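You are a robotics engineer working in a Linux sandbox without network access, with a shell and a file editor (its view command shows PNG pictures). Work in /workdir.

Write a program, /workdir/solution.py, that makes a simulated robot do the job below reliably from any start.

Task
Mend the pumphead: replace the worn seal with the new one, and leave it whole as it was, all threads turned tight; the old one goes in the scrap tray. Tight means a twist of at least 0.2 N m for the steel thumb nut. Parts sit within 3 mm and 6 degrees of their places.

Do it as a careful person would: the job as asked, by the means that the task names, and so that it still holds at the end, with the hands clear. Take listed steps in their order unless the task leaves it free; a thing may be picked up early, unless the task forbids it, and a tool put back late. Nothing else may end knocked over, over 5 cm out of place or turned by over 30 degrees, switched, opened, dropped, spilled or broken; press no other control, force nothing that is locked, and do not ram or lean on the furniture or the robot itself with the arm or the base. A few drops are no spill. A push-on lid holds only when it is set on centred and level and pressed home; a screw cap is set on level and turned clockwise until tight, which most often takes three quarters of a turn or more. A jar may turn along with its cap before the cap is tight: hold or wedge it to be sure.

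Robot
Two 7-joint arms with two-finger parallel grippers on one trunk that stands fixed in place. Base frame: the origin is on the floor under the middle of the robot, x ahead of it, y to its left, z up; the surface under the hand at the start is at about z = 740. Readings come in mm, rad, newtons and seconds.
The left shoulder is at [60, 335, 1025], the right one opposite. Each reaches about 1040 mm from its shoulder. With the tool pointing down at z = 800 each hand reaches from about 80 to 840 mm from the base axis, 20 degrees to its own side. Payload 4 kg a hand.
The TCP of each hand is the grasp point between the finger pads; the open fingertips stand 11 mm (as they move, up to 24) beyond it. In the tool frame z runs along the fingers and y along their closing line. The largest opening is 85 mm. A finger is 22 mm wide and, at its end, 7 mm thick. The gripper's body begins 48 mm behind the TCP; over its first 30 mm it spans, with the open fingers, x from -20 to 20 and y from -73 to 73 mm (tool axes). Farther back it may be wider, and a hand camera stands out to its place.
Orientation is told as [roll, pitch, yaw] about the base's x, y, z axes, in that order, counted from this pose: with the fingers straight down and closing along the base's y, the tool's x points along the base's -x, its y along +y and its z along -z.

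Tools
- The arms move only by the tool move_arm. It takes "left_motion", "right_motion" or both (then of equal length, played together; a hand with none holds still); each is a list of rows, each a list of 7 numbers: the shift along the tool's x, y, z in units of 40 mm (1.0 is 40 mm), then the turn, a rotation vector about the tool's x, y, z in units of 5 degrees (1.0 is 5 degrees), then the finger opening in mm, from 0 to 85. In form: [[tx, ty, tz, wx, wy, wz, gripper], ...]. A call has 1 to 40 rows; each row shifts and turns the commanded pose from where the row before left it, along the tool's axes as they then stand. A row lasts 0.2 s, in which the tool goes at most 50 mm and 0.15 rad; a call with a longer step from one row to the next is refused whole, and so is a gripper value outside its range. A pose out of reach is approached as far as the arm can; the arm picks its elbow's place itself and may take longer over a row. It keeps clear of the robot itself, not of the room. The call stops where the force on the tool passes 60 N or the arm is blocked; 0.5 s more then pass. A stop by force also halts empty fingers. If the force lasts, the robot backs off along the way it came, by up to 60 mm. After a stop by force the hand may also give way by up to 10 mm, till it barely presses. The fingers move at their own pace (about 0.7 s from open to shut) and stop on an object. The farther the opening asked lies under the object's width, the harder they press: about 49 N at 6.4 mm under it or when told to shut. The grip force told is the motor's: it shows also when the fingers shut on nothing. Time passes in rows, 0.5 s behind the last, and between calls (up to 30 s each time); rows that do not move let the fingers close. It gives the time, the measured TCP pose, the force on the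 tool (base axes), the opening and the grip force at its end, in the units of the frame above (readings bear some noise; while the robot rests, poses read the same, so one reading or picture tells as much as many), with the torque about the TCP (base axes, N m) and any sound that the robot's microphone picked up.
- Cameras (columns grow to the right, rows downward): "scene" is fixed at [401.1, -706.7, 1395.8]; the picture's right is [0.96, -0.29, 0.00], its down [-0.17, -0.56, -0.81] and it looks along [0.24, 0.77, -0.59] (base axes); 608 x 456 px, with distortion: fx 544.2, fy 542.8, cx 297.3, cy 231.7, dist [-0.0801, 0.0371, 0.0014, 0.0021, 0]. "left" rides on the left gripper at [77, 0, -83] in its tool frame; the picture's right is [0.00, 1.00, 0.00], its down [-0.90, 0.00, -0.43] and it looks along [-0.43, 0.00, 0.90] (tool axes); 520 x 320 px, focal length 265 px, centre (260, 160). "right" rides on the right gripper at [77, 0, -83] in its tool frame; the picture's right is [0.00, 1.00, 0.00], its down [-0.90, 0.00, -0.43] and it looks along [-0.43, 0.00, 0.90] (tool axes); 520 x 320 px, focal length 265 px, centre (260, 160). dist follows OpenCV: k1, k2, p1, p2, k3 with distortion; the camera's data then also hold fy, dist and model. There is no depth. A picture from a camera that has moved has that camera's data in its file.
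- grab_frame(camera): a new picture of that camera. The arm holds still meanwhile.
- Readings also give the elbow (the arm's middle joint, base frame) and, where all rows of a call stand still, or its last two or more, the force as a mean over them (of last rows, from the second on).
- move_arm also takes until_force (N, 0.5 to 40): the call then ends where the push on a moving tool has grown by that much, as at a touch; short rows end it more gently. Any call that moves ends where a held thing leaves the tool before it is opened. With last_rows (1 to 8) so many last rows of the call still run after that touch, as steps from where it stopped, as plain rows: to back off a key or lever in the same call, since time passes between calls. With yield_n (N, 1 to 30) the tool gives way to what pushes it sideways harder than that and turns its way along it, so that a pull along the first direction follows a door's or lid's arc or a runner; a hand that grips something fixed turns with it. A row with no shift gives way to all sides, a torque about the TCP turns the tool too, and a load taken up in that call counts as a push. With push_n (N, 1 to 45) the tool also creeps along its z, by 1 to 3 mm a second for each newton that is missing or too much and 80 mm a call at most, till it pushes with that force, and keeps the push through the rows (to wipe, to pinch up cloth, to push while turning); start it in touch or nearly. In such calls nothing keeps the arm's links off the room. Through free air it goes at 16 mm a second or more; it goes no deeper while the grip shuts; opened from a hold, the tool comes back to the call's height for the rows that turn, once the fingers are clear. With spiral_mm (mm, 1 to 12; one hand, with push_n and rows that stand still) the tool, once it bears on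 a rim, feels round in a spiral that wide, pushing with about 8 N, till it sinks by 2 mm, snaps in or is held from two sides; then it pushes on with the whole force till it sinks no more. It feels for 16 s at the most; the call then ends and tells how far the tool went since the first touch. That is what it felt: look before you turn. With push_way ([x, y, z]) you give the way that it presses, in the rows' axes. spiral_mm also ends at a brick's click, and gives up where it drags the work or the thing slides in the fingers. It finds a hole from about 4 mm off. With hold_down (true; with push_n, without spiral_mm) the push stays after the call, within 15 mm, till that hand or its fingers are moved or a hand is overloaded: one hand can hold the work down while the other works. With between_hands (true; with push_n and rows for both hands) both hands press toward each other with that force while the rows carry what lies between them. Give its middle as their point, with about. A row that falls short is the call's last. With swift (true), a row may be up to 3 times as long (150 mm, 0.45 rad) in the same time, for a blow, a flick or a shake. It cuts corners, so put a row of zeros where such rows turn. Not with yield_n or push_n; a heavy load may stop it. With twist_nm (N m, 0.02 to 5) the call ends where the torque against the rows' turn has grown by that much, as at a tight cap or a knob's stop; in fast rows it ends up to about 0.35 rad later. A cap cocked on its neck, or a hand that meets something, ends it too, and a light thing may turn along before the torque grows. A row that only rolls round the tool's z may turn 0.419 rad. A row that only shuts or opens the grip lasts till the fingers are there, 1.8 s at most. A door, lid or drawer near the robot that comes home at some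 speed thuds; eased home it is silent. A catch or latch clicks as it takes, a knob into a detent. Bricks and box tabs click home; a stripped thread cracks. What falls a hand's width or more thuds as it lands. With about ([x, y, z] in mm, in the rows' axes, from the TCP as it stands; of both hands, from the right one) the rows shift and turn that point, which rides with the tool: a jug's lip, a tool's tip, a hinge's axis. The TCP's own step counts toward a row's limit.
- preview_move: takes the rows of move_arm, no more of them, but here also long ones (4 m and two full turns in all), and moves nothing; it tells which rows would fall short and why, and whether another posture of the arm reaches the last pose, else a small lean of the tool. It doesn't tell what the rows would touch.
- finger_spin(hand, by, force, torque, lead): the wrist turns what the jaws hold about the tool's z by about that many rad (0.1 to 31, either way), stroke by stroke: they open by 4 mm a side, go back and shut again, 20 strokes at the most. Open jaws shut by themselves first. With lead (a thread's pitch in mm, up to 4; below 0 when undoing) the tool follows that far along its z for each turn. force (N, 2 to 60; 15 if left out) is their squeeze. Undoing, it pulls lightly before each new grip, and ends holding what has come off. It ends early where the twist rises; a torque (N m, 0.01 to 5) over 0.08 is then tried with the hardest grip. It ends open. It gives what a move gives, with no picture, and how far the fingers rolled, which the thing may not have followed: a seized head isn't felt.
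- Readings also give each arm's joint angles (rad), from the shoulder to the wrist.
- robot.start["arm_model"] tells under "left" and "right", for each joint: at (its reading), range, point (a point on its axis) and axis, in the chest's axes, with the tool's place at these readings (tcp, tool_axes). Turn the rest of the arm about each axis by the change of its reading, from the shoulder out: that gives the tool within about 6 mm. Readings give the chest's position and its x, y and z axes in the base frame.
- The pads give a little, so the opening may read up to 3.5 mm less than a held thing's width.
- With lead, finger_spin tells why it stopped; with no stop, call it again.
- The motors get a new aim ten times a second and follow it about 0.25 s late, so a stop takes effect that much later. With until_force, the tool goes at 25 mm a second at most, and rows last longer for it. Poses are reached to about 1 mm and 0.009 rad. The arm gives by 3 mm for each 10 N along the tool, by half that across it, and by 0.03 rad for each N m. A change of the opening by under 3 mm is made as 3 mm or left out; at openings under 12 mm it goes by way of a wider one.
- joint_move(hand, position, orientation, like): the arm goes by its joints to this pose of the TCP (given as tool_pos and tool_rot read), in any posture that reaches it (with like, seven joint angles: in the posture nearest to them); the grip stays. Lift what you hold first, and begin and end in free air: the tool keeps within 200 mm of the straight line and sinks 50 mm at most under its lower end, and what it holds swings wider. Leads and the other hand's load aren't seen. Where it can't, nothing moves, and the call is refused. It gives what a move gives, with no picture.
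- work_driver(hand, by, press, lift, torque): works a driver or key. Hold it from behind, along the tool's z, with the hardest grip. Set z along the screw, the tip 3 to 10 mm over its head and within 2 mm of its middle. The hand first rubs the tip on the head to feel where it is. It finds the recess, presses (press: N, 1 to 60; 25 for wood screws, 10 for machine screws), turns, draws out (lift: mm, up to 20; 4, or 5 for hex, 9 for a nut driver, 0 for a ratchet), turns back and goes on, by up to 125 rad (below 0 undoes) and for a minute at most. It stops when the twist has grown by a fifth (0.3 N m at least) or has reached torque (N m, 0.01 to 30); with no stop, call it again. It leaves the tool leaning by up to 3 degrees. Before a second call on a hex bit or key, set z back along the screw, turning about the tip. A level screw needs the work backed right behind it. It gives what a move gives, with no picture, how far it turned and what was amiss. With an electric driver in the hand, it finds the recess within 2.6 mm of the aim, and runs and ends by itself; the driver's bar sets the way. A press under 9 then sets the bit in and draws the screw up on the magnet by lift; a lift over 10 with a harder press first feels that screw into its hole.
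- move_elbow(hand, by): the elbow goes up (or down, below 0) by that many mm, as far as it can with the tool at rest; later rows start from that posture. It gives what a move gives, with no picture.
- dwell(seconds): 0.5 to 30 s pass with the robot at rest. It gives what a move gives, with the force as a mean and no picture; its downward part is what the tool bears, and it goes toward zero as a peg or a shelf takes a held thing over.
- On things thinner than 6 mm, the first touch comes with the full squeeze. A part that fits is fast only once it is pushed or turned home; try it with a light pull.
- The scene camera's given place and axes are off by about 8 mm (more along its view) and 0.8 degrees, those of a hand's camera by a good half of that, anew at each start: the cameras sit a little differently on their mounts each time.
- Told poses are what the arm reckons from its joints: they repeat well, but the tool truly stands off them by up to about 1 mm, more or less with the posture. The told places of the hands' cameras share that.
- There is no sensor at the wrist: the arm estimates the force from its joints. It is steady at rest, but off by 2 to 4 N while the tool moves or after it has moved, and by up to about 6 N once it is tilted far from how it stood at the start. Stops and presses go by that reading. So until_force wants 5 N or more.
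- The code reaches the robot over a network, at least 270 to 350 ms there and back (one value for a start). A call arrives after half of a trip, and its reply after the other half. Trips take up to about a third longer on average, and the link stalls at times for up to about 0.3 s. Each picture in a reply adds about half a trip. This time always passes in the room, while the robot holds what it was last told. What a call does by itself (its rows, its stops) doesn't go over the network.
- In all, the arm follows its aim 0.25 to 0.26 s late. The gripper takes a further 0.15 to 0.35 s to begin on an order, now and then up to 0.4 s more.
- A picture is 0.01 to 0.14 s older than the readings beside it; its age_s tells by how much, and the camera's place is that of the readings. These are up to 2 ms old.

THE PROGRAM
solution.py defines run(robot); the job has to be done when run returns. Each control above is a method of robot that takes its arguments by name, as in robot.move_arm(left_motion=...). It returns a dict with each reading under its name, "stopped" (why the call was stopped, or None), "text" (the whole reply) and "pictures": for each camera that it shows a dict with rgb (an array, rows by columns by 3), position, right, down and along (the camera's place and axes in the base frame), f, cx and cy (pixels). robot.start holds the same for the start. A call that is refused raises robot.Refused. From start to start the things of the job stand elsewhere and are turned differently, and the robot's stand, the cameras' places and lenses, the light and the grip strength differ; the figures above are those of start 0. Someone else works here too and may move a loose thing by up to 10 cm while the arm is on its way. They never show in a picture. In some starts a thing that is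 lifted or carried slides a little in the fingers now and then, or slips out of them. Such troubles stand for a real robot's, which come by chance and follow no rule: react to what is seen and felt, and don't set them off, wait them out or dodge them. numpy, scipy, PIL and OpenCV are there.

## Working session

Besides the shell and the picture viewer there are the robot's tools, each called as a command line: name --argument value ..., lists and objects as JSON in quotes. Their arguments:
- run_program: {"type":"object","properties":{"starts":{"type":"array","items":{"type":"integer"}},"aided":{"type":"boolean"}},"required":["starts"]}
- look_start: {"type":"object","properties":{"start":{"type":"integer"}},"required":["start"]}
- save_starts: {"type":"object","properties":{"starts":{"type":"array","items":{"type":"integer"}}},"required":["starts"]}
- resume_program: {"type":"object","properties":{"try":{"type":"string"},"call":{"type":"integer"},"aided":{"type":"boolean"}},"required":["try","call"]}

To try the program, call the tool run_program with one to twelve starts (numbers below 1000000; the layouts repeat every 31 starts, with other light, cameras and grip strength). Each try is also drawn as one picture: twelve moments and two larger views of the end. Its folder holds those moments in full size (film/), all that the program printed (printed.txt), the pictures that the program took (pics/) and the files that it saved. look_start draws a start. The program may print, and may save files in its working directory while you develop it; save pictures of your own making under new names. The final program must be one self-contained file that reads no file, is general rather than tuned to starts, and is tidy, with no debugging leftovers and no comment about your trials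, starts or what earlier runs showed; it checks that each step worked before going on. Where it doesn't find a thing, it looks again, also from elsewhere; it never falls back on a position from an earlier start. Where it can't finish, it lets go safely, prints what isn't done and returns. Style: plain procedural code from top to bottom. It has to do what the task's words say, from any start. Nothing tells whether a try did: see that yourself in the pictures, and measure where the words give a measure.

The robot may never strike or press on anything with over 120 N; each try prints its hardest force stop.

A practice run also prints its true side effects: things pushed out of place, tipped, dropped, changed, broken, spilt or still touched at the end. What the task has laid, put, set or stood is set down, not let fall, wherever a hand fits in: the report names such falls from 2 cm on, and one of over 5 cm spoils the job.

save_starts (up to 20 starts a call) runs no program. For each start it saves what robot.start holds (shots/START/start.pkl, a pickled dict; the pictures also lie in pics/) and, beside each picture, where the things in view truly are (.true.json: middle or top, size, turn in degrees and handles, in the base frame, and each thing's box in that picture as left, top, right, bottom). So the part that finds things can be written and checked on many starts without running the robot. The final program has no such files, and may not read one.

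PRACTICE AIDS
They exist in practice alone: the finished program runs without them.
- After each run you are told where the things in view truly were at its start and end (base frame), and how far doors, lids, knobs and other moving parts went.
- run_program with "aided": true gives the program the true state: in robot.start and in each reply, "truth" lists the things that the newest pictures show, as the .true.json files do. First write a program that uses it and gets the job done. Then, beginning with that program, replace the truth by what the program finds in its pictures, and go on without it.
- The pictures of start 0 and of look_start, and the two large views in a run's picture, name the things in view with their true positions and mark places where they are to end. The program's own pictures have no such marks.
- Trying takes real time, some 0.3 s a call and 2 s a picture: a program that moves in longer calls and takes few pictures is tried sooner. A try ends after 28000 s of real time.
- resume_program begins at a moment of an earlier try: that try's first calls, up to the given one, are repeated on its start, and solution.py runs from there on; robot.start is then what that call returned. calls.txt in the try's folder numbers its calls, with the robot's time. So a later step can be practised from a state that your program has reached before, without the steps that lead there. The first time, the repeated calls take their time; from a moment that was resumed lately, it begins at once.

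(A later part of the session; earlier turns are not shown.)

```bash
cd /workdir; sed -n '/== outlet nut -> aside/,/slipped/p' runs/018_start0/printed.txt | cut -c1-200 | tail -32; for s in 9 22; do echo; grep -E '^(==|The|Stop|  find:|  calibrate|  measure_hold|  lower)' runs/018_start$s/printed.txt | cut -c1-200; done
```

```text
   [130] 321s r n=2 p=[687.5 -75.2 865.3] r=[ 0.  -0.1 60.4] j7=-2.15 F=[ 0.3 -0.5 -0.4] Tz=-0.09 o=25.6 g=48.9   
   [131] 327s r n=14 p=[687.4 -74.5 866.6] r=[ 0.2 -0.1 10.3] j7=2.59 F=[0.8 0.4 0.1] Tz=-0.03 o=25.2 g=48.9   
   [132] 328s r n=2 p=[687.4 -74.4 866.6] r=[ 0.2 -0.1 10.3] j7=2.59 F=[ 1.2 -0.5  0.1] Tz=-0.01 o=39.9 g=0.1   
   [133] 330s r n=1 p=[687.4 -74.4 866.6] r=[ 0.2 -0.1 10.3] j7=2.59 F=[ 1.2 -0.6  0.1] Tz=0.0 o=39.9 g=0.0   
   [134] 335s r n=14 p=[687.2 -74.6 866.4] r=[ 0.  0. 60.] j7=-2.23 F=[ 0.1 -0.2  0.9] Tz=-0.16 o=39.9 g=0.1   
   [135] 336s r n=1 p=[687.3 -74.8 866.3] r=[ 0.   0.  60.2] j7=-2.23 F=[ 0.  -0.2  1. ] Tz=-0.15 o=39.9 g=0.1   
   [136] 338s r n=2 p=[687.3 -74.9 866.4] r=[ 0.   0.  60.2] j7=-2.23 F=[ 0.2 -0.3  1.1] Tz=-0.17 o=26.0 g=48.9   
   [137] 344s r n=14 p=[687.3 -74.7 867.5] r=[ 0.  0. 10.] j7=2.60 F=[ 0.8 -0.1 -0.7] Tz=-0.12 o=26.0 g=49.0   
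   [138] 346s r n=2 p=[687.5 -75.  867.6] r=[ 0.  0. 10.] j7=2.61 F=[ 1.1 -0.6 -0.3] Tz=-0.12 o=39.7 g=0.0   
   [139] 347s r n=1 p=[687.4 -75.  867.5] r=[ 0.  0. 10.] j7=2.61 F=[ 1.2 -0.5 -0.2] Tz=-0.11 o=39.7 g=0.1   
   [140] 352s r n=14 p=[687.1 -74.8 867.4] r=[ 0.  -0.1 59.9] j7=-2.18 F=[-0.1 -0.1  0.3] Tz=-0.05 o=39.7 g=0.0   
   [141] 354s r n=1 p=[687.3 -75.2 867.3] r=[ 0.   0.  60.2] j7=-2.17 F=[-0.3 -0.3  0.5] Tz=-0.01 o=39.7 g=0.0   
   [142] 355s r n=2 p=[687.3 -75.2 867.5] r=[ 0.   0.  60.2] j7=-2.17 F=[-0.2 -0.4  0.7] Tz=-0.02 o=25.6 g=48.8   
   [143] 361s r n=14 p=[687.2 -74.6 868.6] r=[ 0.  -0.1 10.1] j7=2.61 F=[-0.6  1.4  1.1] Tz=-0.18 o=25.6 g=48.9   
   [144] 363s r n=2 p=[687.2 -74.6 868.6] r=[ 0.  -0.1 10.1] j7=2.61 F=[-0.1  0.1  0.5] Tz=-0.17 o=40.3 g=0.1   
   [145] 364s r n=1 p=[687.2 -74.6 868.5] r=[ 0.  -0.1 10.1] j7=2.61 F=[-0.1  0.1  0.5] Tz=-0.16 o=40.3 g=0.0   
   [146] 370s r n=14 p=[687.2 -74.6 868.7] r=[ 0.   0.1 59.9] j7=-2.18 F=[-0.6 -0.5 -1.1] Tz=-0.03 o=40.3 g=0.1   
   [147] 371s r n=1 p=[687.5 -74.6 867.9] r=[ 0.   0.1 60.2] j7=-2.18 F=[-0.7 -0.6 -0.8] Tz=-0.01 o=40.3 g=0.0   
   [148] 372s r n=2 p=[687.6 -74.6 867.8] r=[ 0.   0.1 60.2] j7=-2.18 F=[ 0.3 -0.7 -0.8] Tz=0.01 o=25.2 g=48.6   
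   [149] 378s r n=14 p=[687.5 -74.3 868.8] r=[ 0.  0. 10.] j7=2.62 F=[-1.1  0.2 -0.1] Tz=-0.11 o=25.2 g=49.0   
   [150] 379s r n=3 p=[687.5 -74.4 868.8] r=[ 0.  0. 10.] j7=2.62 F=[  0.2   0.7 -11. ] Tz=-0.11 o=25.2 g=48.7   
   [151] 380s r n=1 p=[687.5 -74.4 868.8] r=[ 0.1  0.  10. ] j7=2.62 F=[-1.9 -0.3 -4.7] Tz=-0.1 o=25.2 g=48.4   
   [152] 382s r n=2 p=[687.5 -74.3 868.8] r=[ 0.  0. 10.] j7=2.62 F=[-0.8  0.1 -0.2] Tz=-0.15 o=39.9 g=0.1   
   [153] 383s r n=1 p=[687.5 -74.4 868.7] r=[ 0.  0. 10.] j7=2.62 F=[-0.9  0.  -0.1] Tz=-0.15 o=39.9 g=0.1   
   [154] 389s r n=14 p=[686.8 -74.4 868.6] r=[ 0.1  0.1 59.9] j7=-2.22 F=[ 0.1 -0.3 -0.6] Tz=-0.11 o=39.9 g=0.1   
   [155] 390s r n=1 p=[686.9 -75.1 868. ] r=[ 0.   0.1 60. ] j7=-2.21 F=[ 0.  -0.2 -0.4] Tz=-0.06 o=39.9 g=0.1   
   [156] 392s r n=2 p=[687.3 -74.9 869. ] r=[ 0.  0. 60.] j7=-2.21 F=[ 0.9 -0.7 -0.2] Tz=-0.08 o=26.0 g=48.2   
   [157] 398s r n=14 p=[687.7 -75.  870.2] r=[ 0.1  0.  10.1] j7=2.62 F=[-0.2 -0.1 -0.5] Tz=-0.01 o=26.0 g=48.9   
   [158] 399s r n=3 p=[687.5 -74.8 874.6] r=[0.1 0.  9.9] j7=2.62 F=[ 0.  -0.2 -1.3] Tz=-0.11 o=26.0 g=49.4   
  plan_release: outlet nut right aside [590.  -90.  767.9   0.2   0. ] (0.1s cpu)
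   [159] 401s r n=2 p=[687.2 -74.7 886.4] r=[0.1 0.  9.9] j7=2.63 F=[ 0.  -1.1 -0.3] Tz=-0.13 o=0.0 g=37.3  STOP stopped in row 2 (right hand): the held thing left the tool; the comma 
The outlet nut: it slipped out of the fingers.

  lower: -0.3 (0.0s cpu)
  calibrate: right True mount [0.74, 2.18, 6.27, 0.08, 0.38, 0.07] pump [638.1  50.6 739.7] yaw -89.7 tilt 0/0 table 739.7 (0.8s cpu)
  calibrate: left True mount [4.6, -0.58, 5.46, -0.63, -0.01, -0.18] pump [637.4  50.4 739.7] yaw -89.9 tilt 0/0 table 739.7 (0.8s cpu)
  find: scrap tray [610.7 -88.2 750.1] yaw -177.9 tilt 0/0 TRUE [611. -88. 751.] yaw -88.0 tilt 0 err [-0.3 -0.2 -0.9] (0.2s cpu)
  find: new seal [585.7  36.8 742.6] yaw 0.0 tilt 0/0 TRUE [587.  36. 749.] yaw 87.0 tilt 40 err [-1.3  0.8 -6.4] (0.2s cpu)
== inlet nut -> aside at call 38, 95s
  find: inlet nut [637.5  75.2 842.2] yaw 90.1 tilt 0/0 TRUE [638.  75. 842.] yaw -90.0 tilt 0 err [-0.5  0.2  0.2] (0.1s cpu)
  lower: 0.1 (0.0s cpu)
  measure_hold: inlet nut off [ 0.   0.  20.5] lean 0.0 TRUE [539.  80. 776.] yaw -168.0 tilt 0 err [0.8 0.3 1.3] (0.1s cpu)
  lower: 0.9 (0.0s cpu)
  find: inlet nut [537.6  79.5 747.2] yaw -149.9 tilt 0/0 TRUE [539.  80. 747.] yaw -168.0 tilt 0 err [-1.4 -0.5  0.2] (0.1s cpu)
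== outlet nut -> aside at call 98, 234s
  find: outlet nut [637.2  25.8 842.2] yaw 90.1 tilt 0/0 TRUE [638.  25. 842.] yaw -90.0 tilt 0 err [-0.8  0.8  0.2] (0.1s cpu)
  lower: -0.9 (0.0s cpu)
  measure_hold: outlet nut off [ 0.   0.  20.5] lean 0.0 TRUE [539.  -1. 776.] yaw -134.0 tilt 0 err [1.2 0.8 0.2] (0.1s cpu)
  lower: 0.6 (0.0s cpu)
  find: outlet nut [539.3  -0.1 747.4] yaw -47.8 tilt 0/-0 TRUE [539.  -1. 747.] yaw -134.0 tilt 0 err [0.3 0.9 0.4] (2.3s cpu)
== clamp bar -> aside at call 161, 396s
  find: clamp bar [637.5  50.8 830.2] yaw 89.8 tilt 0/0 TRUE [638.  50. 830.] yaw -90.0 tilt 0 err [-0.5  0.8  0.2] (0.2s cpu)
  lower: -0.8 (0.0s cpu)
  measure_hold: clamp bar off [-1.1 -0.  21.2] lean -0.0 TRUE [660. 200. 774.] yaw -105.0 tilt 0 err [ 0.3  1.1 -1.7] (0.2s cpu)
  lower: -0.5 (0.0s cpu)
  find: clamp bar [659.  199.1 744.2] yaw 75.4 tilt 0/0 TRUE [660. 199. 744.] yaw -105.0 tilt 0 err [-1.   0.1  0.2] (0.1s cpu)
== head block -> aside at call 179, 429s
  find: head block [637.3  50.8 810.7] yaw 90.5 tilt 0/0 TRUE [638.  50. 811.] yaw -90.0 tilt 0 err [-0.7  0.8 -0.3] (0.1s cpu)
  lower: -1.0 (0.0s cpu)
  measure_hold: head block off [ 0.   0.  17.1] lean 0.0 TRUE [439.  50. 784.] yaw -90.0 tilt 1 err [ 0.5 -0.6 -1.3] (0.2s cpu)
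  lower: -0.9 (0.0s cpu)
  find: head block [439.2  49.7 754.7] yaw 90.5 tilt 0/0 TRUE [440.  49. 755.] yaw -90.0 tilt 0 err [-0.8  0.7 -0.3] (0.1s cpu)
== worn seal -> tray at call 196, 459s
  find: scrap tray [610.4 -88.3 750.1] yaw -177.9 tilt 0/0 TRUE [611. -88. 751.] yaw -88.0 tilt 0 err [-0.6 -0.3 -0.9] (0.2s cpu)
  find: worn seal [637.5  50.7 808.2] yaw 90.1 tilt 0/0 TRUE [638.  50. 808.] yaw -90.0 tilt 0 err [-0.5  0.7  0.2] (0.2s cpu)
  lower: -0.2 (0.0s cpu)
  measure_hold: worn seal off [-1.8  0.  21.4] lean -0.0 TRUE [610. -88. 774.] yaw -96.0 tilt 0 err [ 0.6  1.3 -1. ] (0.1s cpu)
  lower: 0.4 (0.0s cpu)
Stopped: the scrap tray was not found. Not done: worn seal (tray), new seal (seat), head block (seat), clamp bar (seat), outlet nut (seat), inlet nut (seat).

  lower: -0.4 (0.0s cpu)
  calibrate: left True mount [1.96, 1.07, 0.14, 0.02, 0.49, 0.2] pump [688.3 -99.9 739.6] yaw -89.6 tilt 0/0 table 739.6 (0.9s cpu)
  calibrate: right True mount [-1.32, 2.81, -8.57, 0.51, -0.14, -0.03] pump [688.3 -99.2 739.6] yaw -90.2 tilt 0/0 table 739.6 (0.8s cpu)
  find: scrap tray [ 675.7 -259.9  749.7] yaw -25.2 tilt 0/0 TRUE [ 676. -259.  751.] yaw -115.0 tilt 0 err [-0.3 -0.9 -1.3] (0.2s cpu)
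  find: new seal [609.9 198.1 749.3] yaw -148.8 tilt 39/93 TRUE [610. 199. 749.] yaw -178.0 tilt 41 err [-0.1 -0.9  0.3] (1.9s cpu)
== inlet nut -> aside at call 41, 99s
  find: inlet nut [688.  -74.9 841.6] yaw 54.3 tilt 0/0 TRUE [688. -75. 842.] yaw -90.0 tilt 0 err [ 0.   0.1 -0.4] (4.3s cpu)
  lower: 1.0 (0.0s cpu)
  measure_hold: inlet nut off [ 1.1  0.  20.5] lean -0.0 TRUE [589. -70. 776.] yaw -74.0 tilt 0 err [ 0.2 -0.3  0.8] (0.1s cpu)
  lower: 1.0 (0.0s cpu)
  find: inlet nut [590.1 -69.6 747.1] yaw 14.8 tilt 0/0 TRUE [590. -70. 747.] yaw -74.0 tilt 0 err [0.1 0.4 0.1] (0.1s cpu)
== outlet nut -> aside at call 110, 271s
  find: outlet nut [ 688.  -124.3  842.1] yaw 89.8 tilt 0/0 TRUE [ 688. -125.  842.] yaw -90.0 tilt 0 err [0.  0.7 0.1] (0.1s cpu)
  lower: 0.0 (0.0s cpu)
  measure_hold: outlet nut off [-0.  -0.  20.5] lean -0.0 TRUE [ 589. -130.  777.] yaw -86.0 tilt 0 err [0.5 0.6 0.3] (0.1s cpu)
  lower: 0.3 (0.0s cpu)
  find: outlet nut [ 590.  -129.4  747.1] yaw -0.2 tilt 0/0 TRUE [ 590. -130.  747.] yaw -86.0 tilt 0 err [0.  0.6 0.1] (0.1s cpu)
== clamp bar -> aside at call 172, 424s
  find: clamp bar [ 688.4 -100.   830.1] yaw 89.6 tilt 0/0 TRUE [ 688. -100.  831.] yaw -90.0 tilt 0 err [ 0.4 -0.  -0.9] (0.1s cpu)
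  lower: -0.3 (0.0s cpu)
  measure_hold: clamp bar off [-1.2 -0.  21.2] lean -0.0 TRUE [ 550. -211.  774.] yaw -90.0 tilt 1 err [ 0.4 -0.1 -0.9] (0.2s cpu)
  lower: 0.0 (0.0s cpu)
  find: clamp bar [ 550.2 -209.7  744.1] yaw 89.7 tilt 0/0 TRUE [ 550. -209.  744.] yaw -90.0 tilt 0 err [ 0.2 -0.7  0.1] (0.1s cpu)
== head block -> aside at call 190, 455s
  find: head block [688.1 -99.7 810.6] yaw 90.0 tilt 0/0 TRUE [ 688. -100.  811.] yaw -90.0 tilt 0 err [ 0.1  0.3 -0.4] (0.1s cpu)
  lower: 1.0 (0.0s cpu)
The head block: it slipped out of the fingers.
  find: head block [501.3  -5.1 753.5] yaw 65.1 tilt 0/0 TRUE [501.  -5. 755.] yaw -115.0 tilt 0 err [ 0.3 -0.1 -1.5] (4.4s cpu)
== worn seal -> tray at call 206, 491s
  find: scrap tray [ 675.8 -258.4  749.7] yaw -25.3 tilt 0/0 TRUE [ 676. -259.  751.] yaw -115.0 tilt 0 err [-0.2  0.6 -1.3] (0.2s cpu)
  find: worn seal [688.5 -99.9 808.1] yaw 89.8 tilt 0/0 TRUE [ 688. -100.  808.] yaw -90.0 tilt 0 err [0.5 0.1 0.1] (0.1s cpu)
  lower: -0.4 (0.0s cpu)
  measure_hold: worn seal off [-2.   0.  21.4] lean -0.0 TRUE [ 676. -259.  774.] yaw -76.0 tilt 0 err [ 0.1 -1.1 -0.7] (0.1s cpu)
  lower: 0.7 (0.0s cpu)
Stopped: the scrap tray was not found. Not done: worn seal (tray), new seal (seat), head block (seat), clamp bar (seat), outlet nut (seat), inlet nut (seat).
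```

```bash
cd /workdir && wc -l dev/main.py && sed -n 1,330p dev/main.py
```

```text
1123 dev/main.py
"""Replaces the worn seal of the pumphead with the new one.

The hand cameras survey the bench and are calibrated on the pump. The thumb nuts, the clamp bar and
the head block are laid aside, the worn seal goes into the scrap tray and the new one onto the
piston, and the parts go back in reverse order. Each part is found anew before it is taken,
measured in the fingers before it is put down, and looked at afterwards.

Lengths are in mm and angles in degrees. The place of a thing is (centre, axes). A pose of the tool
is (x, y, z, yaw, tilt), where the tilt is a turn about the closing line of the fingers.
"""
from types import SimpleNamespace

import cv2
import numpy as np
from scipy.optimize import least_squares
from scipy.spatial.transform import Rotation

UP = np.array([0.0, 0.0, 1.0])
LEVEL = np.eye(3)

SIDE = {"left": 1, "right": -1}
SHOULDER = {hand: np.array([60.0, 330.0 * side, 1025.0]) for hand, side in SIDE.items()}
REST = {hand: np.array([380.0, 430.0 * side, 1050.0, 60.0 * side, 0.0]) for hand, side in SIDE.items()}
WRIST = 309.5                       # from the tool point back to the wrist
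REACH = 733.0                       # from the shoulder to the wrist
WINDING = np.array([12.0, 322.0])   # the range of the last joint, as a yaw from the arm's direction
EYE = np.array([77.0, 0.0, -83.0])  # the hand camera in the tool's frame, and where it looks
GAZE = np.array([-0.43, 0.0, 0.9])

CELL = 2.0                          # the map of the bench
CORNER = np.array([250.0, -600.0])
CELLS = np.stack(np.mgrid[:376, :601], -1) * CELL + CORNER

PITCH = 1.0                         # of the studs' thread
THREAD = 6.5                        # from where a nut starts to where it is tight
TWIST = 0.25                        # N m that a tight nut has to resist

now = SimpleNamespace()             # all that the program knows about the robot and the bench


class Mishap(Exception):
    """A step went wrong and can be tried again."""


class Unfinished(Exception):
    """The job cannot be carried on."""


# ---------------------------------------------------------------- shapes

def circle(radius, z, face, x=0.0, wall=False):
    """Edge points of a level circle, each with its tangent and the normals of its two faces."""
    angle = np.linspace(0, 2 * np.pi, max(12, int(radius * 3)), endpoint=False)
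    out = np.stack([np.cos(angle), np.sin(angle), 0 * angle], 1)
    flat = np.tile(UP * face, (len(angle), 1))
    return np.stack([out * radius + [x, 0, z], np.cross(UP, out), flat, out if wall else flat], 1)


def outline(length, width, z, face, corner=3.0, step=4.0):
    """Edge points of a level rectangle, without its rounded corners."""
    points = []
    for out in np.array([[1, 0, 0], [-1, 0, 0], [0, 1, 0], [0, -1, 0]], float):
        along = np.cross(UP, out)
        away, half = (length / 2, width / 2) if out[0] else (width / 2, length / 2)
        for s in np.linspace(corner - half, half - corner, int(2 * half / step)):
            points.append([out * away + along * s + UP * z, along, UP * face, out])
    return np.array(points)


def block(low, high, step=6.0):
    """Points on the surface of a box."""
    ticks = [np.linspace(a, b, int(np.ceil((b - a) / step)) + 1) for a, b in zip(low, high)]
    points = np.stack(np.meshgrid(*ticks), -1).reshape(-1, 3)
    return points[(np.isclose(points, low) | np.isclose(points, high)).any(1)]


def drilled_block(length, width, height):
    """Edges of a block with two holes for the studs."""
    return np.vstack([edge for face in (1, -1) for edge in (
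        outline(length, width, face * height / 2, face),
        circle(3.3, face * height / 2, face, 25), circle(3.3, face * height / 2, face, -25))])


def part(size, edges, colour, seat=None, bite=2.8, round=False, mark=(0, 0, 0), body=None):
    """A loose thing, described from its centre.

    It is spotted by the colour at its mark. Its seat is counted from the pump's foot, and the
    fingertips reach past its centre by the bite.
    """
    size = np.array(size, float)
    return SimpleNamespace(size=size, edges=np.vstack(edges), colour=colour, seat=seat, bite=bite,
                           round=round, mark=np.array(mark, float),
                           body=block(-size / 2, size / 2) if body is None else np.vstack(body)[:, 0])


NUT_TOP = np.vstack([circle(3.3, 7.5, 1), circle(12.3, 7.5, 1, wall=True)])
NUT = [NUT_TOP, circle(12.9, -1.5, -1, wall=True), circle(7, -7.5, -1), circle(3.2, -7.5, -1)]
SEAL = [circle(3.3, 4.5, 1), circle(5.2, 4.5, 1), circle(7.0, 4.5, 1), circle(8.7, 4.5, 1, wall=True),
        circle(8.7, -4.5, -1, wall=True), circle(3.3, -4.5, -1)]
PARTS = {
    "inlet nut": part((26, 26, 15), NUT, None, (25, 0, 102.5), 4.0, True, body=NUT),
    "outlet nut": part((26, 26, 15), NUT, None, (-25, 0, 102.5), 4.0, True, body=NUT),
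    "clamp bar": part((70, 22, 9), [drilled_block(70, 22, 9)], "blue", (0, 0, 90.5)),
    "head block": part((100, 34, 30), [drilled_block(70, 34, 30), circle(9.2, -15, -1)], "blue", (0, 0, 71),
                       6.0, mark=(46, 0, 0)),
    "worn seal": part((18, 18, 9), SEAL, "brown", (0, 0, 68.5), round=True, body=SEAL),
    "new seal": part((18, 18, 9), SEAL, "yellow", (0, 0, 68.5), round=True, body=SEAL),
    "scrap tray": part((120, 90, 22), [outline(119.5, 89.5, 11, 1, 10), outline(115, 85.5, 11, 1, 10)], "red"),
}
NUTS = ("inlet nut", "outlet nut")

# The fixed body of the pump as (x, length, width, height): plate, drive, wash housing, backup ring,
# piston and studs. Its x axis points to the blue inlet.
PUMP_BODY = [(0, 150, 90, 8), (0, 84, 54, 42), (0, 70, 34, 56), (0, 18, 18, 64), (0, 6, 6, 77),
             (25, 6, 6, 108), (-25, 6, 6, 108)]
SCREW = circle(4.3, 0, 1)
LANDMARKS = ([(SCREW, np.array([x, y, 8.5])) for x in (-63, 63) for y in (-33, 33)]
             + [(NUT_TOP, np.array(PARTS[name].seat)) for name in NUTS])


def shifted(edges, by):
    return edges + np.array([by, [0, 0, 0], [0, 0, 0], [0, 0, 0]], float)


PUMP_EDGES = np.vstack([outline(150, 90, 8, 1, step=6), outline(84, 54, 42, 1, step=6)]
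                       + [shifted(edges, at) for edges, at in LANDMARKS])


def finger_length(opening):
    """How far the fingertips stand beyond the tool point."""
    return np.sqrt(57 ** 2 - (opening / 2 - 5.5) ** 2) - 32.7


def finger_shape(opening, side):
    tip, y = finger_length(opening), opening / 2
    return np.vstack([block((-11, y, tip - 38), (11, y + 7, tip), 5.5),
                      block((-11, y + 2, tip - 38), (11, y + 14, tip - 18), 7),
                      block((-18, y + 2, -60), (18, y + 30, tip - 42), 8)]) * [1, side, 1]


def hand_shape(opening):
    """Points on the fingers, the gripper's body, the flange and the camera, in the tool's frame."""
    return np.vstack([finger_shape(opening, 1), finger_shape(opening, -1),
                      block((-20, -73, -78), (20, 73, -48), 9), block((-48, -48, -220), (48, 48, -78), 12),
                      block((50, -25, -125), (105, 25, -68), 9)])


def turn(axis, angle):
    return Rotation.from_euler(axis, angle, degrees=True).as_matrix()


def heading(vector):
    return np.degrees(np.arctan2(vector[..., 1], vector[..., 0]))


def wrapped(angle):
    return (angle + 180) % 360 - 180


# ---------------------------------------------------------------- the map of the bench

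def disc(radius):
    size = 2 * int(radius / CELL) + 1
    return cv2.getStructuringElement(cv2.MORPH_ELLIPSE, (size, size))


def trimmed(cells, radius):
    """The cells without their specks and narrow strips."""
    return cv2.morphologyEx(np.uint8(cells), cv2.MORPH_OPEN, disc(radius)) > 0


def cell_of(points):
    index = np.rint((points[..., :2] - CORNER) / CELL).astype(int)
    return index[..., 0].clip(0, CELLS.shape[0] - 1), index[..., 1].clip(0, CELLS.shape[1] - 1)


def footprint(points):
    """The cells under the convex hull of the points."""
    corners = np.rint((points[:, 1::-1] - CORNER[::-1]) / CELL * 16).astype(np.int32)
    mask = np.zeros(CELLS.shape[:2], np.uint8)
    return cv2.fillConvexPoly(mask, cv2.convexHull(corners), 1, shift=4) > 0


def rectangle(place, length, width, x=0.0):
    corners = np.array([[x + a * length / 2, b * width / 2, 0] for a in (-1, 1) for b in (-1, 1)])
    return footprint(place[0] + corners @ place[1].T)


def relief(without=None):
    """The height of all that is known to stand on the bench, but for one part and the held one."""
    height = now.ground + np.float32(now.table)
    pump = now.pump[now.hand]
    for x, length, width, top in PUMP_BODY:
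        height[rectangle(pump, length, width, x)] = now.table + top
    for name, (centre, axes) in now.place.items():
        if name == without or (now.hold and name == now.hold.name):
            continue
        points = centre + PARTS[name].body @ axes.T
        under = footprint(points)
        if name == "scrap tray":
            floor = rectangle((centre, axes), 108, 78)
            height[floor] = np.maximum(height[floor], points[:, 2].min() + 4)
            under &= ~floor
        height[under] = np.maximum(height[under], points[:, 2].max())
    return height


def headroom(poses, shape, height, margin):
    """How far a shape on the tool stays above the relief at each pose, with a margin to the sides."""
    poses = np.atleast_2d(poses)
    points = shape @ tool_axes(poses).transpose(0, 2, 1) + poses[:, None, :3]
    return (points[..., 2] - cv2.dilate(height, disc(margin))[cell_of(points)]).min(1)


def in_sight(eye, point, height):
    line = np.linspace(point, eye, 120)[2:]
    return (line[:, 2] >= height[cell_of(line)]).all()


def map_bench(views):
    """Sorts the bench into bare table, the parts board and tall things such as the leaflet."""
    points = np.dstack([CELLS, np.full(CELLS.shape[:2], now.table)])
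    seen, bare, board, red = np.any([[sample(view, mask, points) for mask in (
        view.clear, view.colour["table"], view.colour["board"], view.colour["red"])] for view in views], 0)
    bare = trimmed(bare, 6)
    known = rectangle(now.pump[now.hand], 156, 96) | trimmed(red, 6)

    count, labels, stats, _ = cv2.connectedComponentsWithStats(np.uint8(trimmed(board & ~bare & ~known, 6)))
    for label in range(1, count):
        if stats[label, cv2.CC_STAT_AREA] * CELL ** 2 > 10000:
            now.ground[footprint(CELLS[labels == label])] = 8

    tall = trimmed(seen & ~bare & ~known & (now.ground == 0), 24)
    rise = np.zeros(CELLS.shape[1])
    for row, cells in zip(now.ground, tall):  # they are taken to lean steeply away from the robot
        rise = np.minimum(rise + 1.9 * CELL, 270) * cells
        row[cells] = rise[cells]
    now.tall = cv2.dilate(np.uint8(tall), disc(4)) > 0
    now.bare = ~trimmed(~bare, 16)


# ---------------------------------------------------------------- moving

def tool_axes(pose):
    pose = np.asarray(pose, float)
    return turn("ZY", np.stack([pose[..., 3], 180 - pose[..., 4]], -1))


def measured(hand):
    axes = Rotation.from_euler("xyz", now.reading[hand + "_tool_rot"]).as_matrix() @ turn("y", 180)
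    return np.array(now.reading[hand + "_tool_pos"], float), axes


def opening_of(hand):
    return now.reading[hand + "_opening"]


def pose_of(hand):
    """The commanded pose. The last joint tells how far round the yaw has gone."""
    position, axes = now.aim[hand]
    winding = 180 - np.degrees(now.reading[hand + "_joint angles"][6])
    rough = heading(position - SHOULDER[hand]) + SIDE[hand] * winding
    yaw = rough + wrapped(heading(axes[:, 1]) - 90 - rough)
    pointing = turn("z", -yaw) @ axes[:, 2]
    return np.array([*position, yaw, np.degrees(np.arctan2(pointing[0], -pointing[2]))])


def yaw_range(hand, point):
    return np.sort(heading(point[:3] - SHOULDER[hand]) + SIDE[hand] * WINDING)


def hand_for(point):
    return min(SIDE, key=lambda hand: np.linalg.norm(point - SHOULDER[hand]))


def wrist_of(hand, poses):
    return poses[:, :3] - WRIST * tool_axes(poses)[:, :, 2] - SHOULDER[hand]


def in_reach(hand, poses):
    wrist = wrist_of(hand, poses)
    winding = SIDE[hand] * (poses[:, 3] - heading(wrist))
    return ((np.linalg.norm(wrist, axis=1) <= REACH) & (np.linalg.norm(wrist[:, :2], axis=1) >= 260)
            & (winding >= WINDING[0] - 1) & (winding <= WINDING[1] + 1))


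def pulled_into_reach(hand, poses):
    wrist = wrist_of(hand, poses)
    most = np.sqrt(REACH ** 2 - wrist[:, 2] ** 2)
    share = np.maximum(0, 1 - most / np.linalg.norm(wrist[:, :2], axis=1))
    return poses - np.pad(wrist[:, :2] * share[:, None], ((0, 0), (0, 3)))


def raised(poses, by):
    return poses + np.multiply.outer(by, [0, 0, 1, 0, 0])


def play(hand, steps, **options):
    """Runs steps (shift in mm and turn in degrees, along the tool's axes). Tells if they were stopped."""
    rows = [[*map(float, np.divide(step, [40, 40, 40, 5, 5, 5])), float(now.grip[hand])] for step in steps]
    now.reading = now.robot.move_arm(**{hand + "_motion": rows}, **options)
    stopped = now.reading["stopped"]
    position, axes = now.aim[hand]
    for step in steps:
        position = position + axes @ step[:3]
        axes = axes @ Rotation.from_rotvec(step[3:], degrees=True).as_matrix()
    fell_short = stopped or "out of reach" in now.reading["text"]
    now.aim[hand] = measured(hand) if fell_short else (position, axes)
    if now.hold and ("left the tool" in (stopped or "") or opening_of(hand) < PARTS[now.hold.name].size[1] / 2):
        below = position * [1, 1, 0] + UP * (now.table + PARTS[now.hold.name].size[2] / 2)
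        now.place[now.hold.name] = below, LEVEL
        now.hold = None
        raise Mishap("it slipped out of the fingers")
    if stopped and not options:
        raise Mishap("the arm was stopped: " + stopped)
    return bool(stopped)


def follow(hand, poses, **options):
    """Goes through the poses, one a row."""
    for first in range(0, len(poses), 40):
        position, axes = now.aim[hand]
        steps = []
        for pose in poses[first:first + 40]:
            twist = Rotation.from_matrix(axes.T @ tool_axes(pose)).as_rotvec(degrees=True)
            steps.append(np.r_[axes.T @ (pose[:3] - position), twist])
            position, axes = pose[:3], tool_axes(pose)
        if play(hand, steps, **options):
            return True
    return False
```

```bash
cd /workdir && sed -n 330,680p dev/main.py
```

```text
    return False


def between(start, goal, step):
    rows = max(1, np.linalg.norm((goal - start)[:3]) / step, np.linalg.norm((goal - start)[3:]) / 7)
    return np.linspace(start, goal, int(np.ceil(rows)) + 1)[1:]


def glide(hand, goal, step=30.0):
    """Goes straight through free air, and lets the aim follow where the tool really lands."""
    follow(hand, pulled_into_reach(hand, between(pose_of(hand), goal, step)))
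    position, axes = now.aim[hand]
    real_position, real_axes = measured(hand)
    error = Rotation.from_matrix(real_axes @ axes.T).as_rotvec()
    now.aim[hand] = (position + 0.3 * (real_position - position),
                     Rotation.from_rotvec(0.3 * error).as_matrix() @ axes)


def lower(hand, goal, past=0.0, force=7.0):
    """Goes down to a pose, or past it, until it touches. Tells how far above the pose it ended."""
    follow(hand, between(pose_of(hand), raised(goal, -past), 2.5), until_force=force)
    return measured(hand)[0][2] - goal[2]


def set_fingers(hand, opening):
    now.grip[hand] = opening
    play(hand, np.zeros((2, 6)))


def roll(hand, yaw, rise=0.0, **options):
    """Turns the tool about its own axis to a yaw. Tells if it was stopped."""
    angle = pose_of(hand)[3] - yaw
    rows = max(1, int(np.ceil(abs(angle) / 23)))
    return play(hand, np.tile([0, 0, -rise / rows, 0, 0, angle / rows], (rows, 1)), **options)


def held_shape(hold):
    return hold.offset + PARTS[hold.name].body @ held_axes(hold).T


def held_axes(hold):
    return turn("YZ", [hold.lean + 180, hold.facing])


def safe_height(hand, poses):
    """The height at which hand and load clear everything at these poses."""
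    shape = hand_shape(min(85.0, max(opening_of(hand), now.grip[hand])))
    if now.hold:
        shape = np.vstack([shape, held_shape(now.hold)])
    height = np.maximum(relief(), now.table + 20) if now.pump else np.float32(now.ground + now.table + 150)
    return (np.atleast_2d(poses)[:, 2] + 9 - headroom(poses, shape, height, 14)).max()


def travel(hand, goal, opening=None):
    """Goes up, across and down to the goal, or to the lowest safe height above it."""
    if now.hand != hand:
        travel(now.hand, REST[now.hand])
        now.hand = hand
    start = pose_of(hand)
    goal = raised(goal, max(0, safe_height(hand, goal) - goal[2]))
    way = pulled_into_reach(hand, np.vstack([start, between(start, goal, 8)]))
    over = safe_height(hand, way)
    if over > start[2] + 1:
        glide(hand, raised(start, over - start[2]), 8 if now.hold else 16)
    if opening is not None:
        now.grip[hand] = opening
    glide(hand, raised(goal, max(0, over - goal[2])), 20 if now.hold else 35)
    if over > goal[2] + 1:
        glide(hand, goal, 20)


# ---------------------------------------------------------------- seeing

def shades(rgb):
    """Red against green, blue against green and brightness, all as logarithms."""
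    log = np.log(cv2.GaussianBlur(rgb.astype(np.float32), (0, 0), 1.0) + 10)
    return np.dstack([log[..., 0] - log[..., 1], log[..., 2] - log[..., 1], log[..., 1]])


def table_shade(rgb):
    """The shade of the green table, which fills most of a picture taken from high up."""
    pixels = shades(rgb)[:185].reshape(-1, 3)
    pixels = pixels[pixels[:, 2] > np.log(70)]
    greenness = -pixels[:, 0] - pixels[:, 1]
    return np.median(pixels[greenness > np.percentile(greenness, 40)], 0)


def mount_camera(view, mount):
    """Corrects the told place of the camera by a shift and a turn along its own axes."""
    view.eye = view.told_eye + view.told_axes @ mount[:3]
    view.axes = view.told_axes @ Rotation.from_rotvec(mount[3:], degrees=True).as_matrix()


def project(view, points):
    local = (points - view.eye) @ view.axes
    return view.focal * local[..., :2] / np.maximum(local[..., 2:], 1.0) + view.middle


def sample(view, mask, points):
    """Reads a mask of the picture where these points show."""
    pixels = np.float32(project(view, points)).reshape(-1, points.shape[-2], 2)
    return cv2.remap(np.uint8(mask), pixels, None, cv2.INTER_NEAREST) > 0


def develop(hand, picture):
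    """Makes a view of a picture: its camera, what the fingers leave clear, its colours and its edges."""
    view = SimpleNamespace(
        hand=hand, focal=picture["f"], middle=np.array([picture["cx"], picture["cy"]]) - 0.5,
        told_eye=np.array(picture["position"], float),
        told_axes=np.array([picture["right"], picture["down"], picture["along"]], float).T)
    mount_camera(view, now.mount[hand])
    rgb = picture["rgb"]

    clear = np.ones(rgb.shape[:2], np.uint8)
    position, axes = measured(hand)
    for side in (1, -1):
        corners = project(view, position + finger_shape(min(85.0, opening_of(hand)), side) @ axes.T)
        cv2.fillConvexPoly(clear, cv2.convexHull(np.rint(corners).astype(np.int32)), 0)
    view.clear = cv2.erode(clear, np.ones((3, 3) if now.mount[hand].any() else (25, 25))) > 0

    red, blue, light = np.moveaxis(shades(rgb) - now.shade[hand], -1, 0)
    view.colour = {name: mask & view.clear for name, mask in {
        "table": (np.hypot(red, blue) < 0.06) & (light > -0.7),
        "board": (abs(red - 0.03) < 0.06) & (blue - red > 0.04) & (blue < 0.25) & (light < -0.25),
        "yellow": (blue < -0.25) & (red > 0.05) & (red < -blue),
        "brown": (red > 0.17) & (red < 0.45) & (blue < -0.03) & (blue > -red) & (light < -0.5),
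        "blue": (blue > 0.32) & (red < -0.1),
        "red": (red > 0.6) & (blue > -0.2)}.items()}

    large = cv2.resize(rgb, None, fx=2, fy=2, interpolation=cv2.INTER_CUBIC).astype(np.float32)
    log = np.log(cv2.GaussianBlur(large, (0, 0), 1.2) + 25)
    dx, dy = cv2.Sobel(log, cv2.CV_32F, 1, 0) / 4, cv2.Sobel(log, cv2.CV_32F, 0, 1) / 4
    weight = np.kron(view.clear, np.ones((2, 2))).astype(np.float32)
    view.edges = np.dstack([(dx * dx).sum(2), (dx * dy).sum(2), (dy * dy).sum(2), weight]) * weight[..., None]
    return view


def look(hand):
    return develop(hand, now.robot.grab_frame(camera=hand)["pictures"][hand])


def match(views, edges, centres, axes):
    """Rates places of a model by the edges that the views show along it.

    The gain is for comparing places; the quality, from 0 to 1, tells how well the best one fits.
    """
    support = inside = facing = 0
    for view in views:
        local = np.float32(edges.transpose(1, 0, 2))[:, None] @ np.float32(axes.transpose(0, 2, 1) @ view.axes)
        point = local[0] + np.float32((centres - view.eye) @ view.axes)[:, None]
        depth = np.maximum(point[..., 2:], 1)
        ray = point / depth
        shows = np.minimum(np.einsum("mni,mni->mn", local[2], ray), np.einsum("mni,mni->mn", local[3], ray)) < -0.1
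        x, y = np.moveaxis(local[1, ..., :2] - ray[..., :2] * local[1, ..., 2:], -1, 0)
        pixel = np.float32((ray[..., :2] * view.focal + view.middle) * 2 + 0.5)
        xx, xy, yy, clear = np.moveaxis(cv2.remap(view.edges, pixel, None, cv2.INTER_LINEAR), -1, 0)
        along = (xx * x * x + 2 * xy * x * y + yy * y * y) / (x * x + y * y + 1e-9)
        edge = np.maximum(np.sqrt(np.maximum(xx + yy - along, 0)) - np.sqrt(np.maximum(along, 0)), 0)
        support = support + (edge / (edge + 0.15) * shows).sum(1)
        inside = inside + (clear * shows).sum(1)
        facing = facing + shows.sum(1)
    return (support - 0.2 * inside) / len(edges) / len(views), support / np.maximum(facing, 1)


def fit(views, edges, place, spread, tries, frame=LEVEL):
    """Finds the place of a model that matches best, within a spread of three shifts and three turns."""
    spread = np.array(spread, float)
    size = np.linalg.norm(edges[:, 0], axis=1).max()
    step = np.minimum(spread, np.repeat([1.5, np.degrees(2 / size)], 3))
    centres, axes = np.array(place[0], float)[None], place[1][None]
    for parents, children, width in [(1, tries, spread)] + [
            (max(2, min(tries // 100, 40) >> k), 16, step * 0.7 ** k) for k in range(9)]:
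        centres, axes = (np.repeat(a[:parents], children, 0) for a in (centres, axes))
        noise = now.random.uniform(-1, 1, (len(centres), 6)) * width
        noise[::children] = 0
        centres = centres + noise[:, :3] @ frame.T
        axes = Rotation.from_rotvec(noise[:, 3:] @ frame.T, degrees=True).as_matrix() @ axes
        gain, quality = np.hstack([match(views, edges, centres[i:i + 1000], axes[i:i + 1000])
                                   for i in range(0, len(centres), 1000)])
        best = np.arange(len(gain))
        if width is not spread:
            best = best[::children] + gain.reshape(-1, children).argmax(1)
        best = best[np.argsort(-gain[best])]
        centres, axes, gain, quality = centres[best], axes[best], gain[best], quality[best]
    return SimpleNamespace(place=(centres[0], axes[0]), gain=gain[0], quality=quality[0])


def spots(view, colour):
    """Pixels at the middles of a colour's patches or, for bare steel, of compact things with edges."""
    if colour:
        patches = cv2.morphologyEx(np.uint8(view.colour[colour]), cv2.MORPH_CLOSE, np.ones((9, 9)))
        _, _, stats, middles = cv2.connectedComponentsWithStats(patches)
        order = np.argsort(-stats[1:, cv2.CC_STAT_AREA])
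        return middles[1:][order][stats[1:, cv2.CC_STAT_AREA][order] >= 15]
    tensor = cv2.resize(view.edges[..., :3], None, fx=0.5, fy=0.5, interpolation=cv2.INTER_AREA)
    tensor = tensor / (tensor[..., :1] + tensor[..., 2:] + 0.02)
    sigma = 9 * view.focal / (view.eye[2] - now.table)
    xx, xy, yy = np.moveaxis(cv2.GaussianBlur(tensor, (0, 0), sigma), -1, 0)
    compact = (xx + yy) / 2 - np.hypot((xx - yy) / 2, xy)
    rows, columns = np.nonzero((compact == cv2.dilate(compact, np.ones((15, 15)))) & (compact > 0.03))
    return np.stack([columns, rows], 1)[np.argsort(-compact[rows, columns])]


def cast(view, pixels, height, rise):
    """Follows the pixels' rays until they are only the rise above the relief."""
    rays = np.c_[(pixels - view.middle) / view.focal, np.ones(len(pixels))] @ view.axes.T
    levels = np.linspace(view.eye[2] - rise, now.table - 0.1, 300)
    points = view.eye + rays[:, None] * ((levels + rise - view.eye[2]) / rays[:, 2:])[..., None]
    return points[np.arange(len(pixels)), (height[cell_of(points)] >= levels).argmax(1)]


def candidates(name, view):
    """Points on the bench where the view shows what might be the mark of a part."""
    thing = PARTS[name]
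    points = cast(view, spots(view, thing.colour), relief(name), thing.size[2] / 2)
    return [point for point in points
            if 280 < point[0] < 900 and abs(point[1]) < 540 and not now.tall[cell_of(point)]]


def has_colour(name, views, place):
    """Tells whether the views show the part's colour where its mark would be."""
    thing = PARTS[name]
    around = place[0] + place[1] @ thing.mark + block([-4] * 3, [4] * 3, 2)
    shares = {colour: max(sample(view, view.colour[colour], around).mean() for view in views)
              for colour in ("yellow", "brown", "blue", "red")}
    return shares[thing.colour] > 0.1 if thing.colour else max(shares.values()) < 0.3


def is_other_part(name, centre):
    return any(other not in (name, "scrap tray") and np.linalg.norm(centre - place[0]) < 8
               for other, place in now.place.items())


def identify(name, views, points, thorough):
    """Fits a part at each point in the ways it can lie. Gives the fits, the best first."""
    thing = PARTS[name]
    edges = shifted(thing.edges, -thing.mark)
    slack = 15 if name == "scrap tray" else 8
    ways = [(LEVEL, (slack, slack, 3, 0, 0, 0 if thing.round else 180), 500 if thing.round else 8000)]
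    if name != "scrap tray":
        ways += [(turn("x", 90), (slack, slack, 6, 0, 0, 180), 6000),
                 (turn("x", 180), ways[0][1], ways[0][2])]
        if thorough:
            ways.append((LEVEL, (5, 5, 5, 180, 180, 180), 30000))
    fits = []
    for point in points:
        for axes, spread, tries in ways:
            found = fit(views, edges, (point, axes), spread, tries)
            if thorough:
                found = fit(views, edges, found.place, (1.5, 1.5, 2.5, 5, 5, 5), 600)
            found.place = found.place[0] - found.place[1] @ thing.mark, found.place[1]
            if has_colour(name, views, found.place) and not is_other_part(name, found.place[0]):
                fits.append(found)
    return sorted(fits, key=lambda found: -found.gain)


def look_at(name, point, other_than=None):
    """Takes a close picture of a point with the nearer hand, from a side that has a clear sight of it."""
    hand = hand_for(point)
    yaws = np.arange(*yaw_range(hand, point), 10)
    poses = np.array([[*point + UP * (65 + PARTS[name].size[0] / 2), yaw, 0] for yaw in yaws])
    poses = pulled_into_reach(hand, poses)
    poses = raised(poses, np.maximum(0, 12 - headroom(poses, hand_shape(60), relief(), 14)))
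    poses = pulled_into_reach(hand, poses)
    axes = tool_axes(poses)
    eyes = poses[:, :3] + axes @ EYE
    distance = np.linalg.norm(point - eyes, axis=1)
    off_axis = np.arccos(((point - eyes) * (axes @ GAZE)).sum(1) / distance)
    height = relief(name)
    top = point + UP * PARTS[name].size[2] / 2
    hidden = [np.mean([not in_sight(eye, top + side, height) for side in block((-7, -7, 0), (7, 7, 0), 14)])
              for eye in eyes]
    cost = distance / 50 + 3 * off_axis + abs(yaws - pose_of(hand)[3]) / 200 + 6 * np.array(hidden)
    if other_than:
        cost += 5 * (np.linalg.norm(eyes - other_than.eye, axis=1) < 85)
    travel(hand, poses[cost.argmin()], 60)
    return look(hand)


def inspect(name, point, view):
    """Looks for a part near a point, with a second picture from another side. Tells if it is there."""
    near = [spot for spot in candidates(name, view) if np.linalg.norm((spot - point)[:2]) < 70]
    fits = identify(name, [view], near[:8], False)
    if not fits:
        return False
    views = [view, look_at(name, fits[0].place[0], view)]
    mark = fits[0].place[0] + fits[0].place[1] @ PARTS[name].mark
    near = [spot for spot in candidates(name, views[1]) if np.linalg.norm(spot - mark) < 20]
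    fits = identify(name, views, [mark] + near[:1], True)
    if not fits or fits[0].quality < 0.4:
        return False
    centre, axes = fits[0].place
    if name == "clamp bar" and axes[2, 2] < 0:
        axes = axes @ turn("x", 180)
    if axes[2, 2] > np.cos(np.radians(8 if PARTS[name].round else 3)):
        axes = turn("z", heading(axes[:, 0]))
    now.place[name] = centre, axes
    return True


def find(name):
    """Finds a part: where it is thought to be, else near there, else anywhere on the bench."""
    centre, axes = now.place[name]
    view = look_at(name, centre)
    found = fit([view], PARTS[name].edges, (centre, axes), (4, 4, 0, 0, 0, 0 if PARTS[name].round else 5), 1000)
    if found.quality > 0.5 and has_colour(name, [view], found.place):
        now.place[name] = found.place
        return
    if inspect(name, centre, view):
        return
    stations = [np.array([x, y, now.table + 180]) for x in (380, 540, 700) for y in (-390, -130, 130, 390)]
    stations.sort(key=lambda station: np.linalg.norm(station - centre))
    for station in [centre * [1, 1, 0] + UP * (now.table + 180)] + stations:
        hand = hand_for(station)
        for winding in (15, 195):
            yaw = heading(station - SHOULDER[hand]) + SIDE[hand] * winding
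            travel(hand, np.r_[station, yaw, 0], 85)
            view = look(hand)
            tried = []
            for found in identify(name, [view], candidates(name, view)[:12], False):
                point = found.place[0]
                if found.quality > 0.3 and len(tried) < 2 and all(np.linalg.norm(point - t) > 30 for t in tried):
                    tried.append(point)
                    if inspect(name, point, look_at(name, point)):
                        return
    raise Unfinished(f"the {name} was not found")


# ---------------------------------------------------------------- getting to know the bench

def seat_of(name, hand):
    centre, axes = now.pump[hand]
    return centre + axes @ PARTS[name].seat, axes


def find_pump(views):
    """The pump is the blue patch round which its edges fit best; the leaflet only shows pictures of it."""
    flat = np.full(CELLS.shape[:2], now.table)
    fits = [fit([view], PUMP_EDGES, (point - UP * 92, LEVEL), (14, 14, 6, 0, 0, 90), 15000)
            for view in views for point in cast(view, spots(view, "blue")[:3], flat, 92)]
    best = max(fits, key=lambda found: found.quality, default=None)
    return best.place if best and best.quality > 0.3 else None


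def survey():
    """Looks the bench over from high up with both hands, until the pump is found."""
    views = [develop(hand, now.robot.start["pictures"][hand]) for hand in SIDE]
    travel("right", REST["right"])
    for y, twist in ((150, 15), (20, 60), (300, 100)):
        fresh = []
        for hand in SIDE:
```

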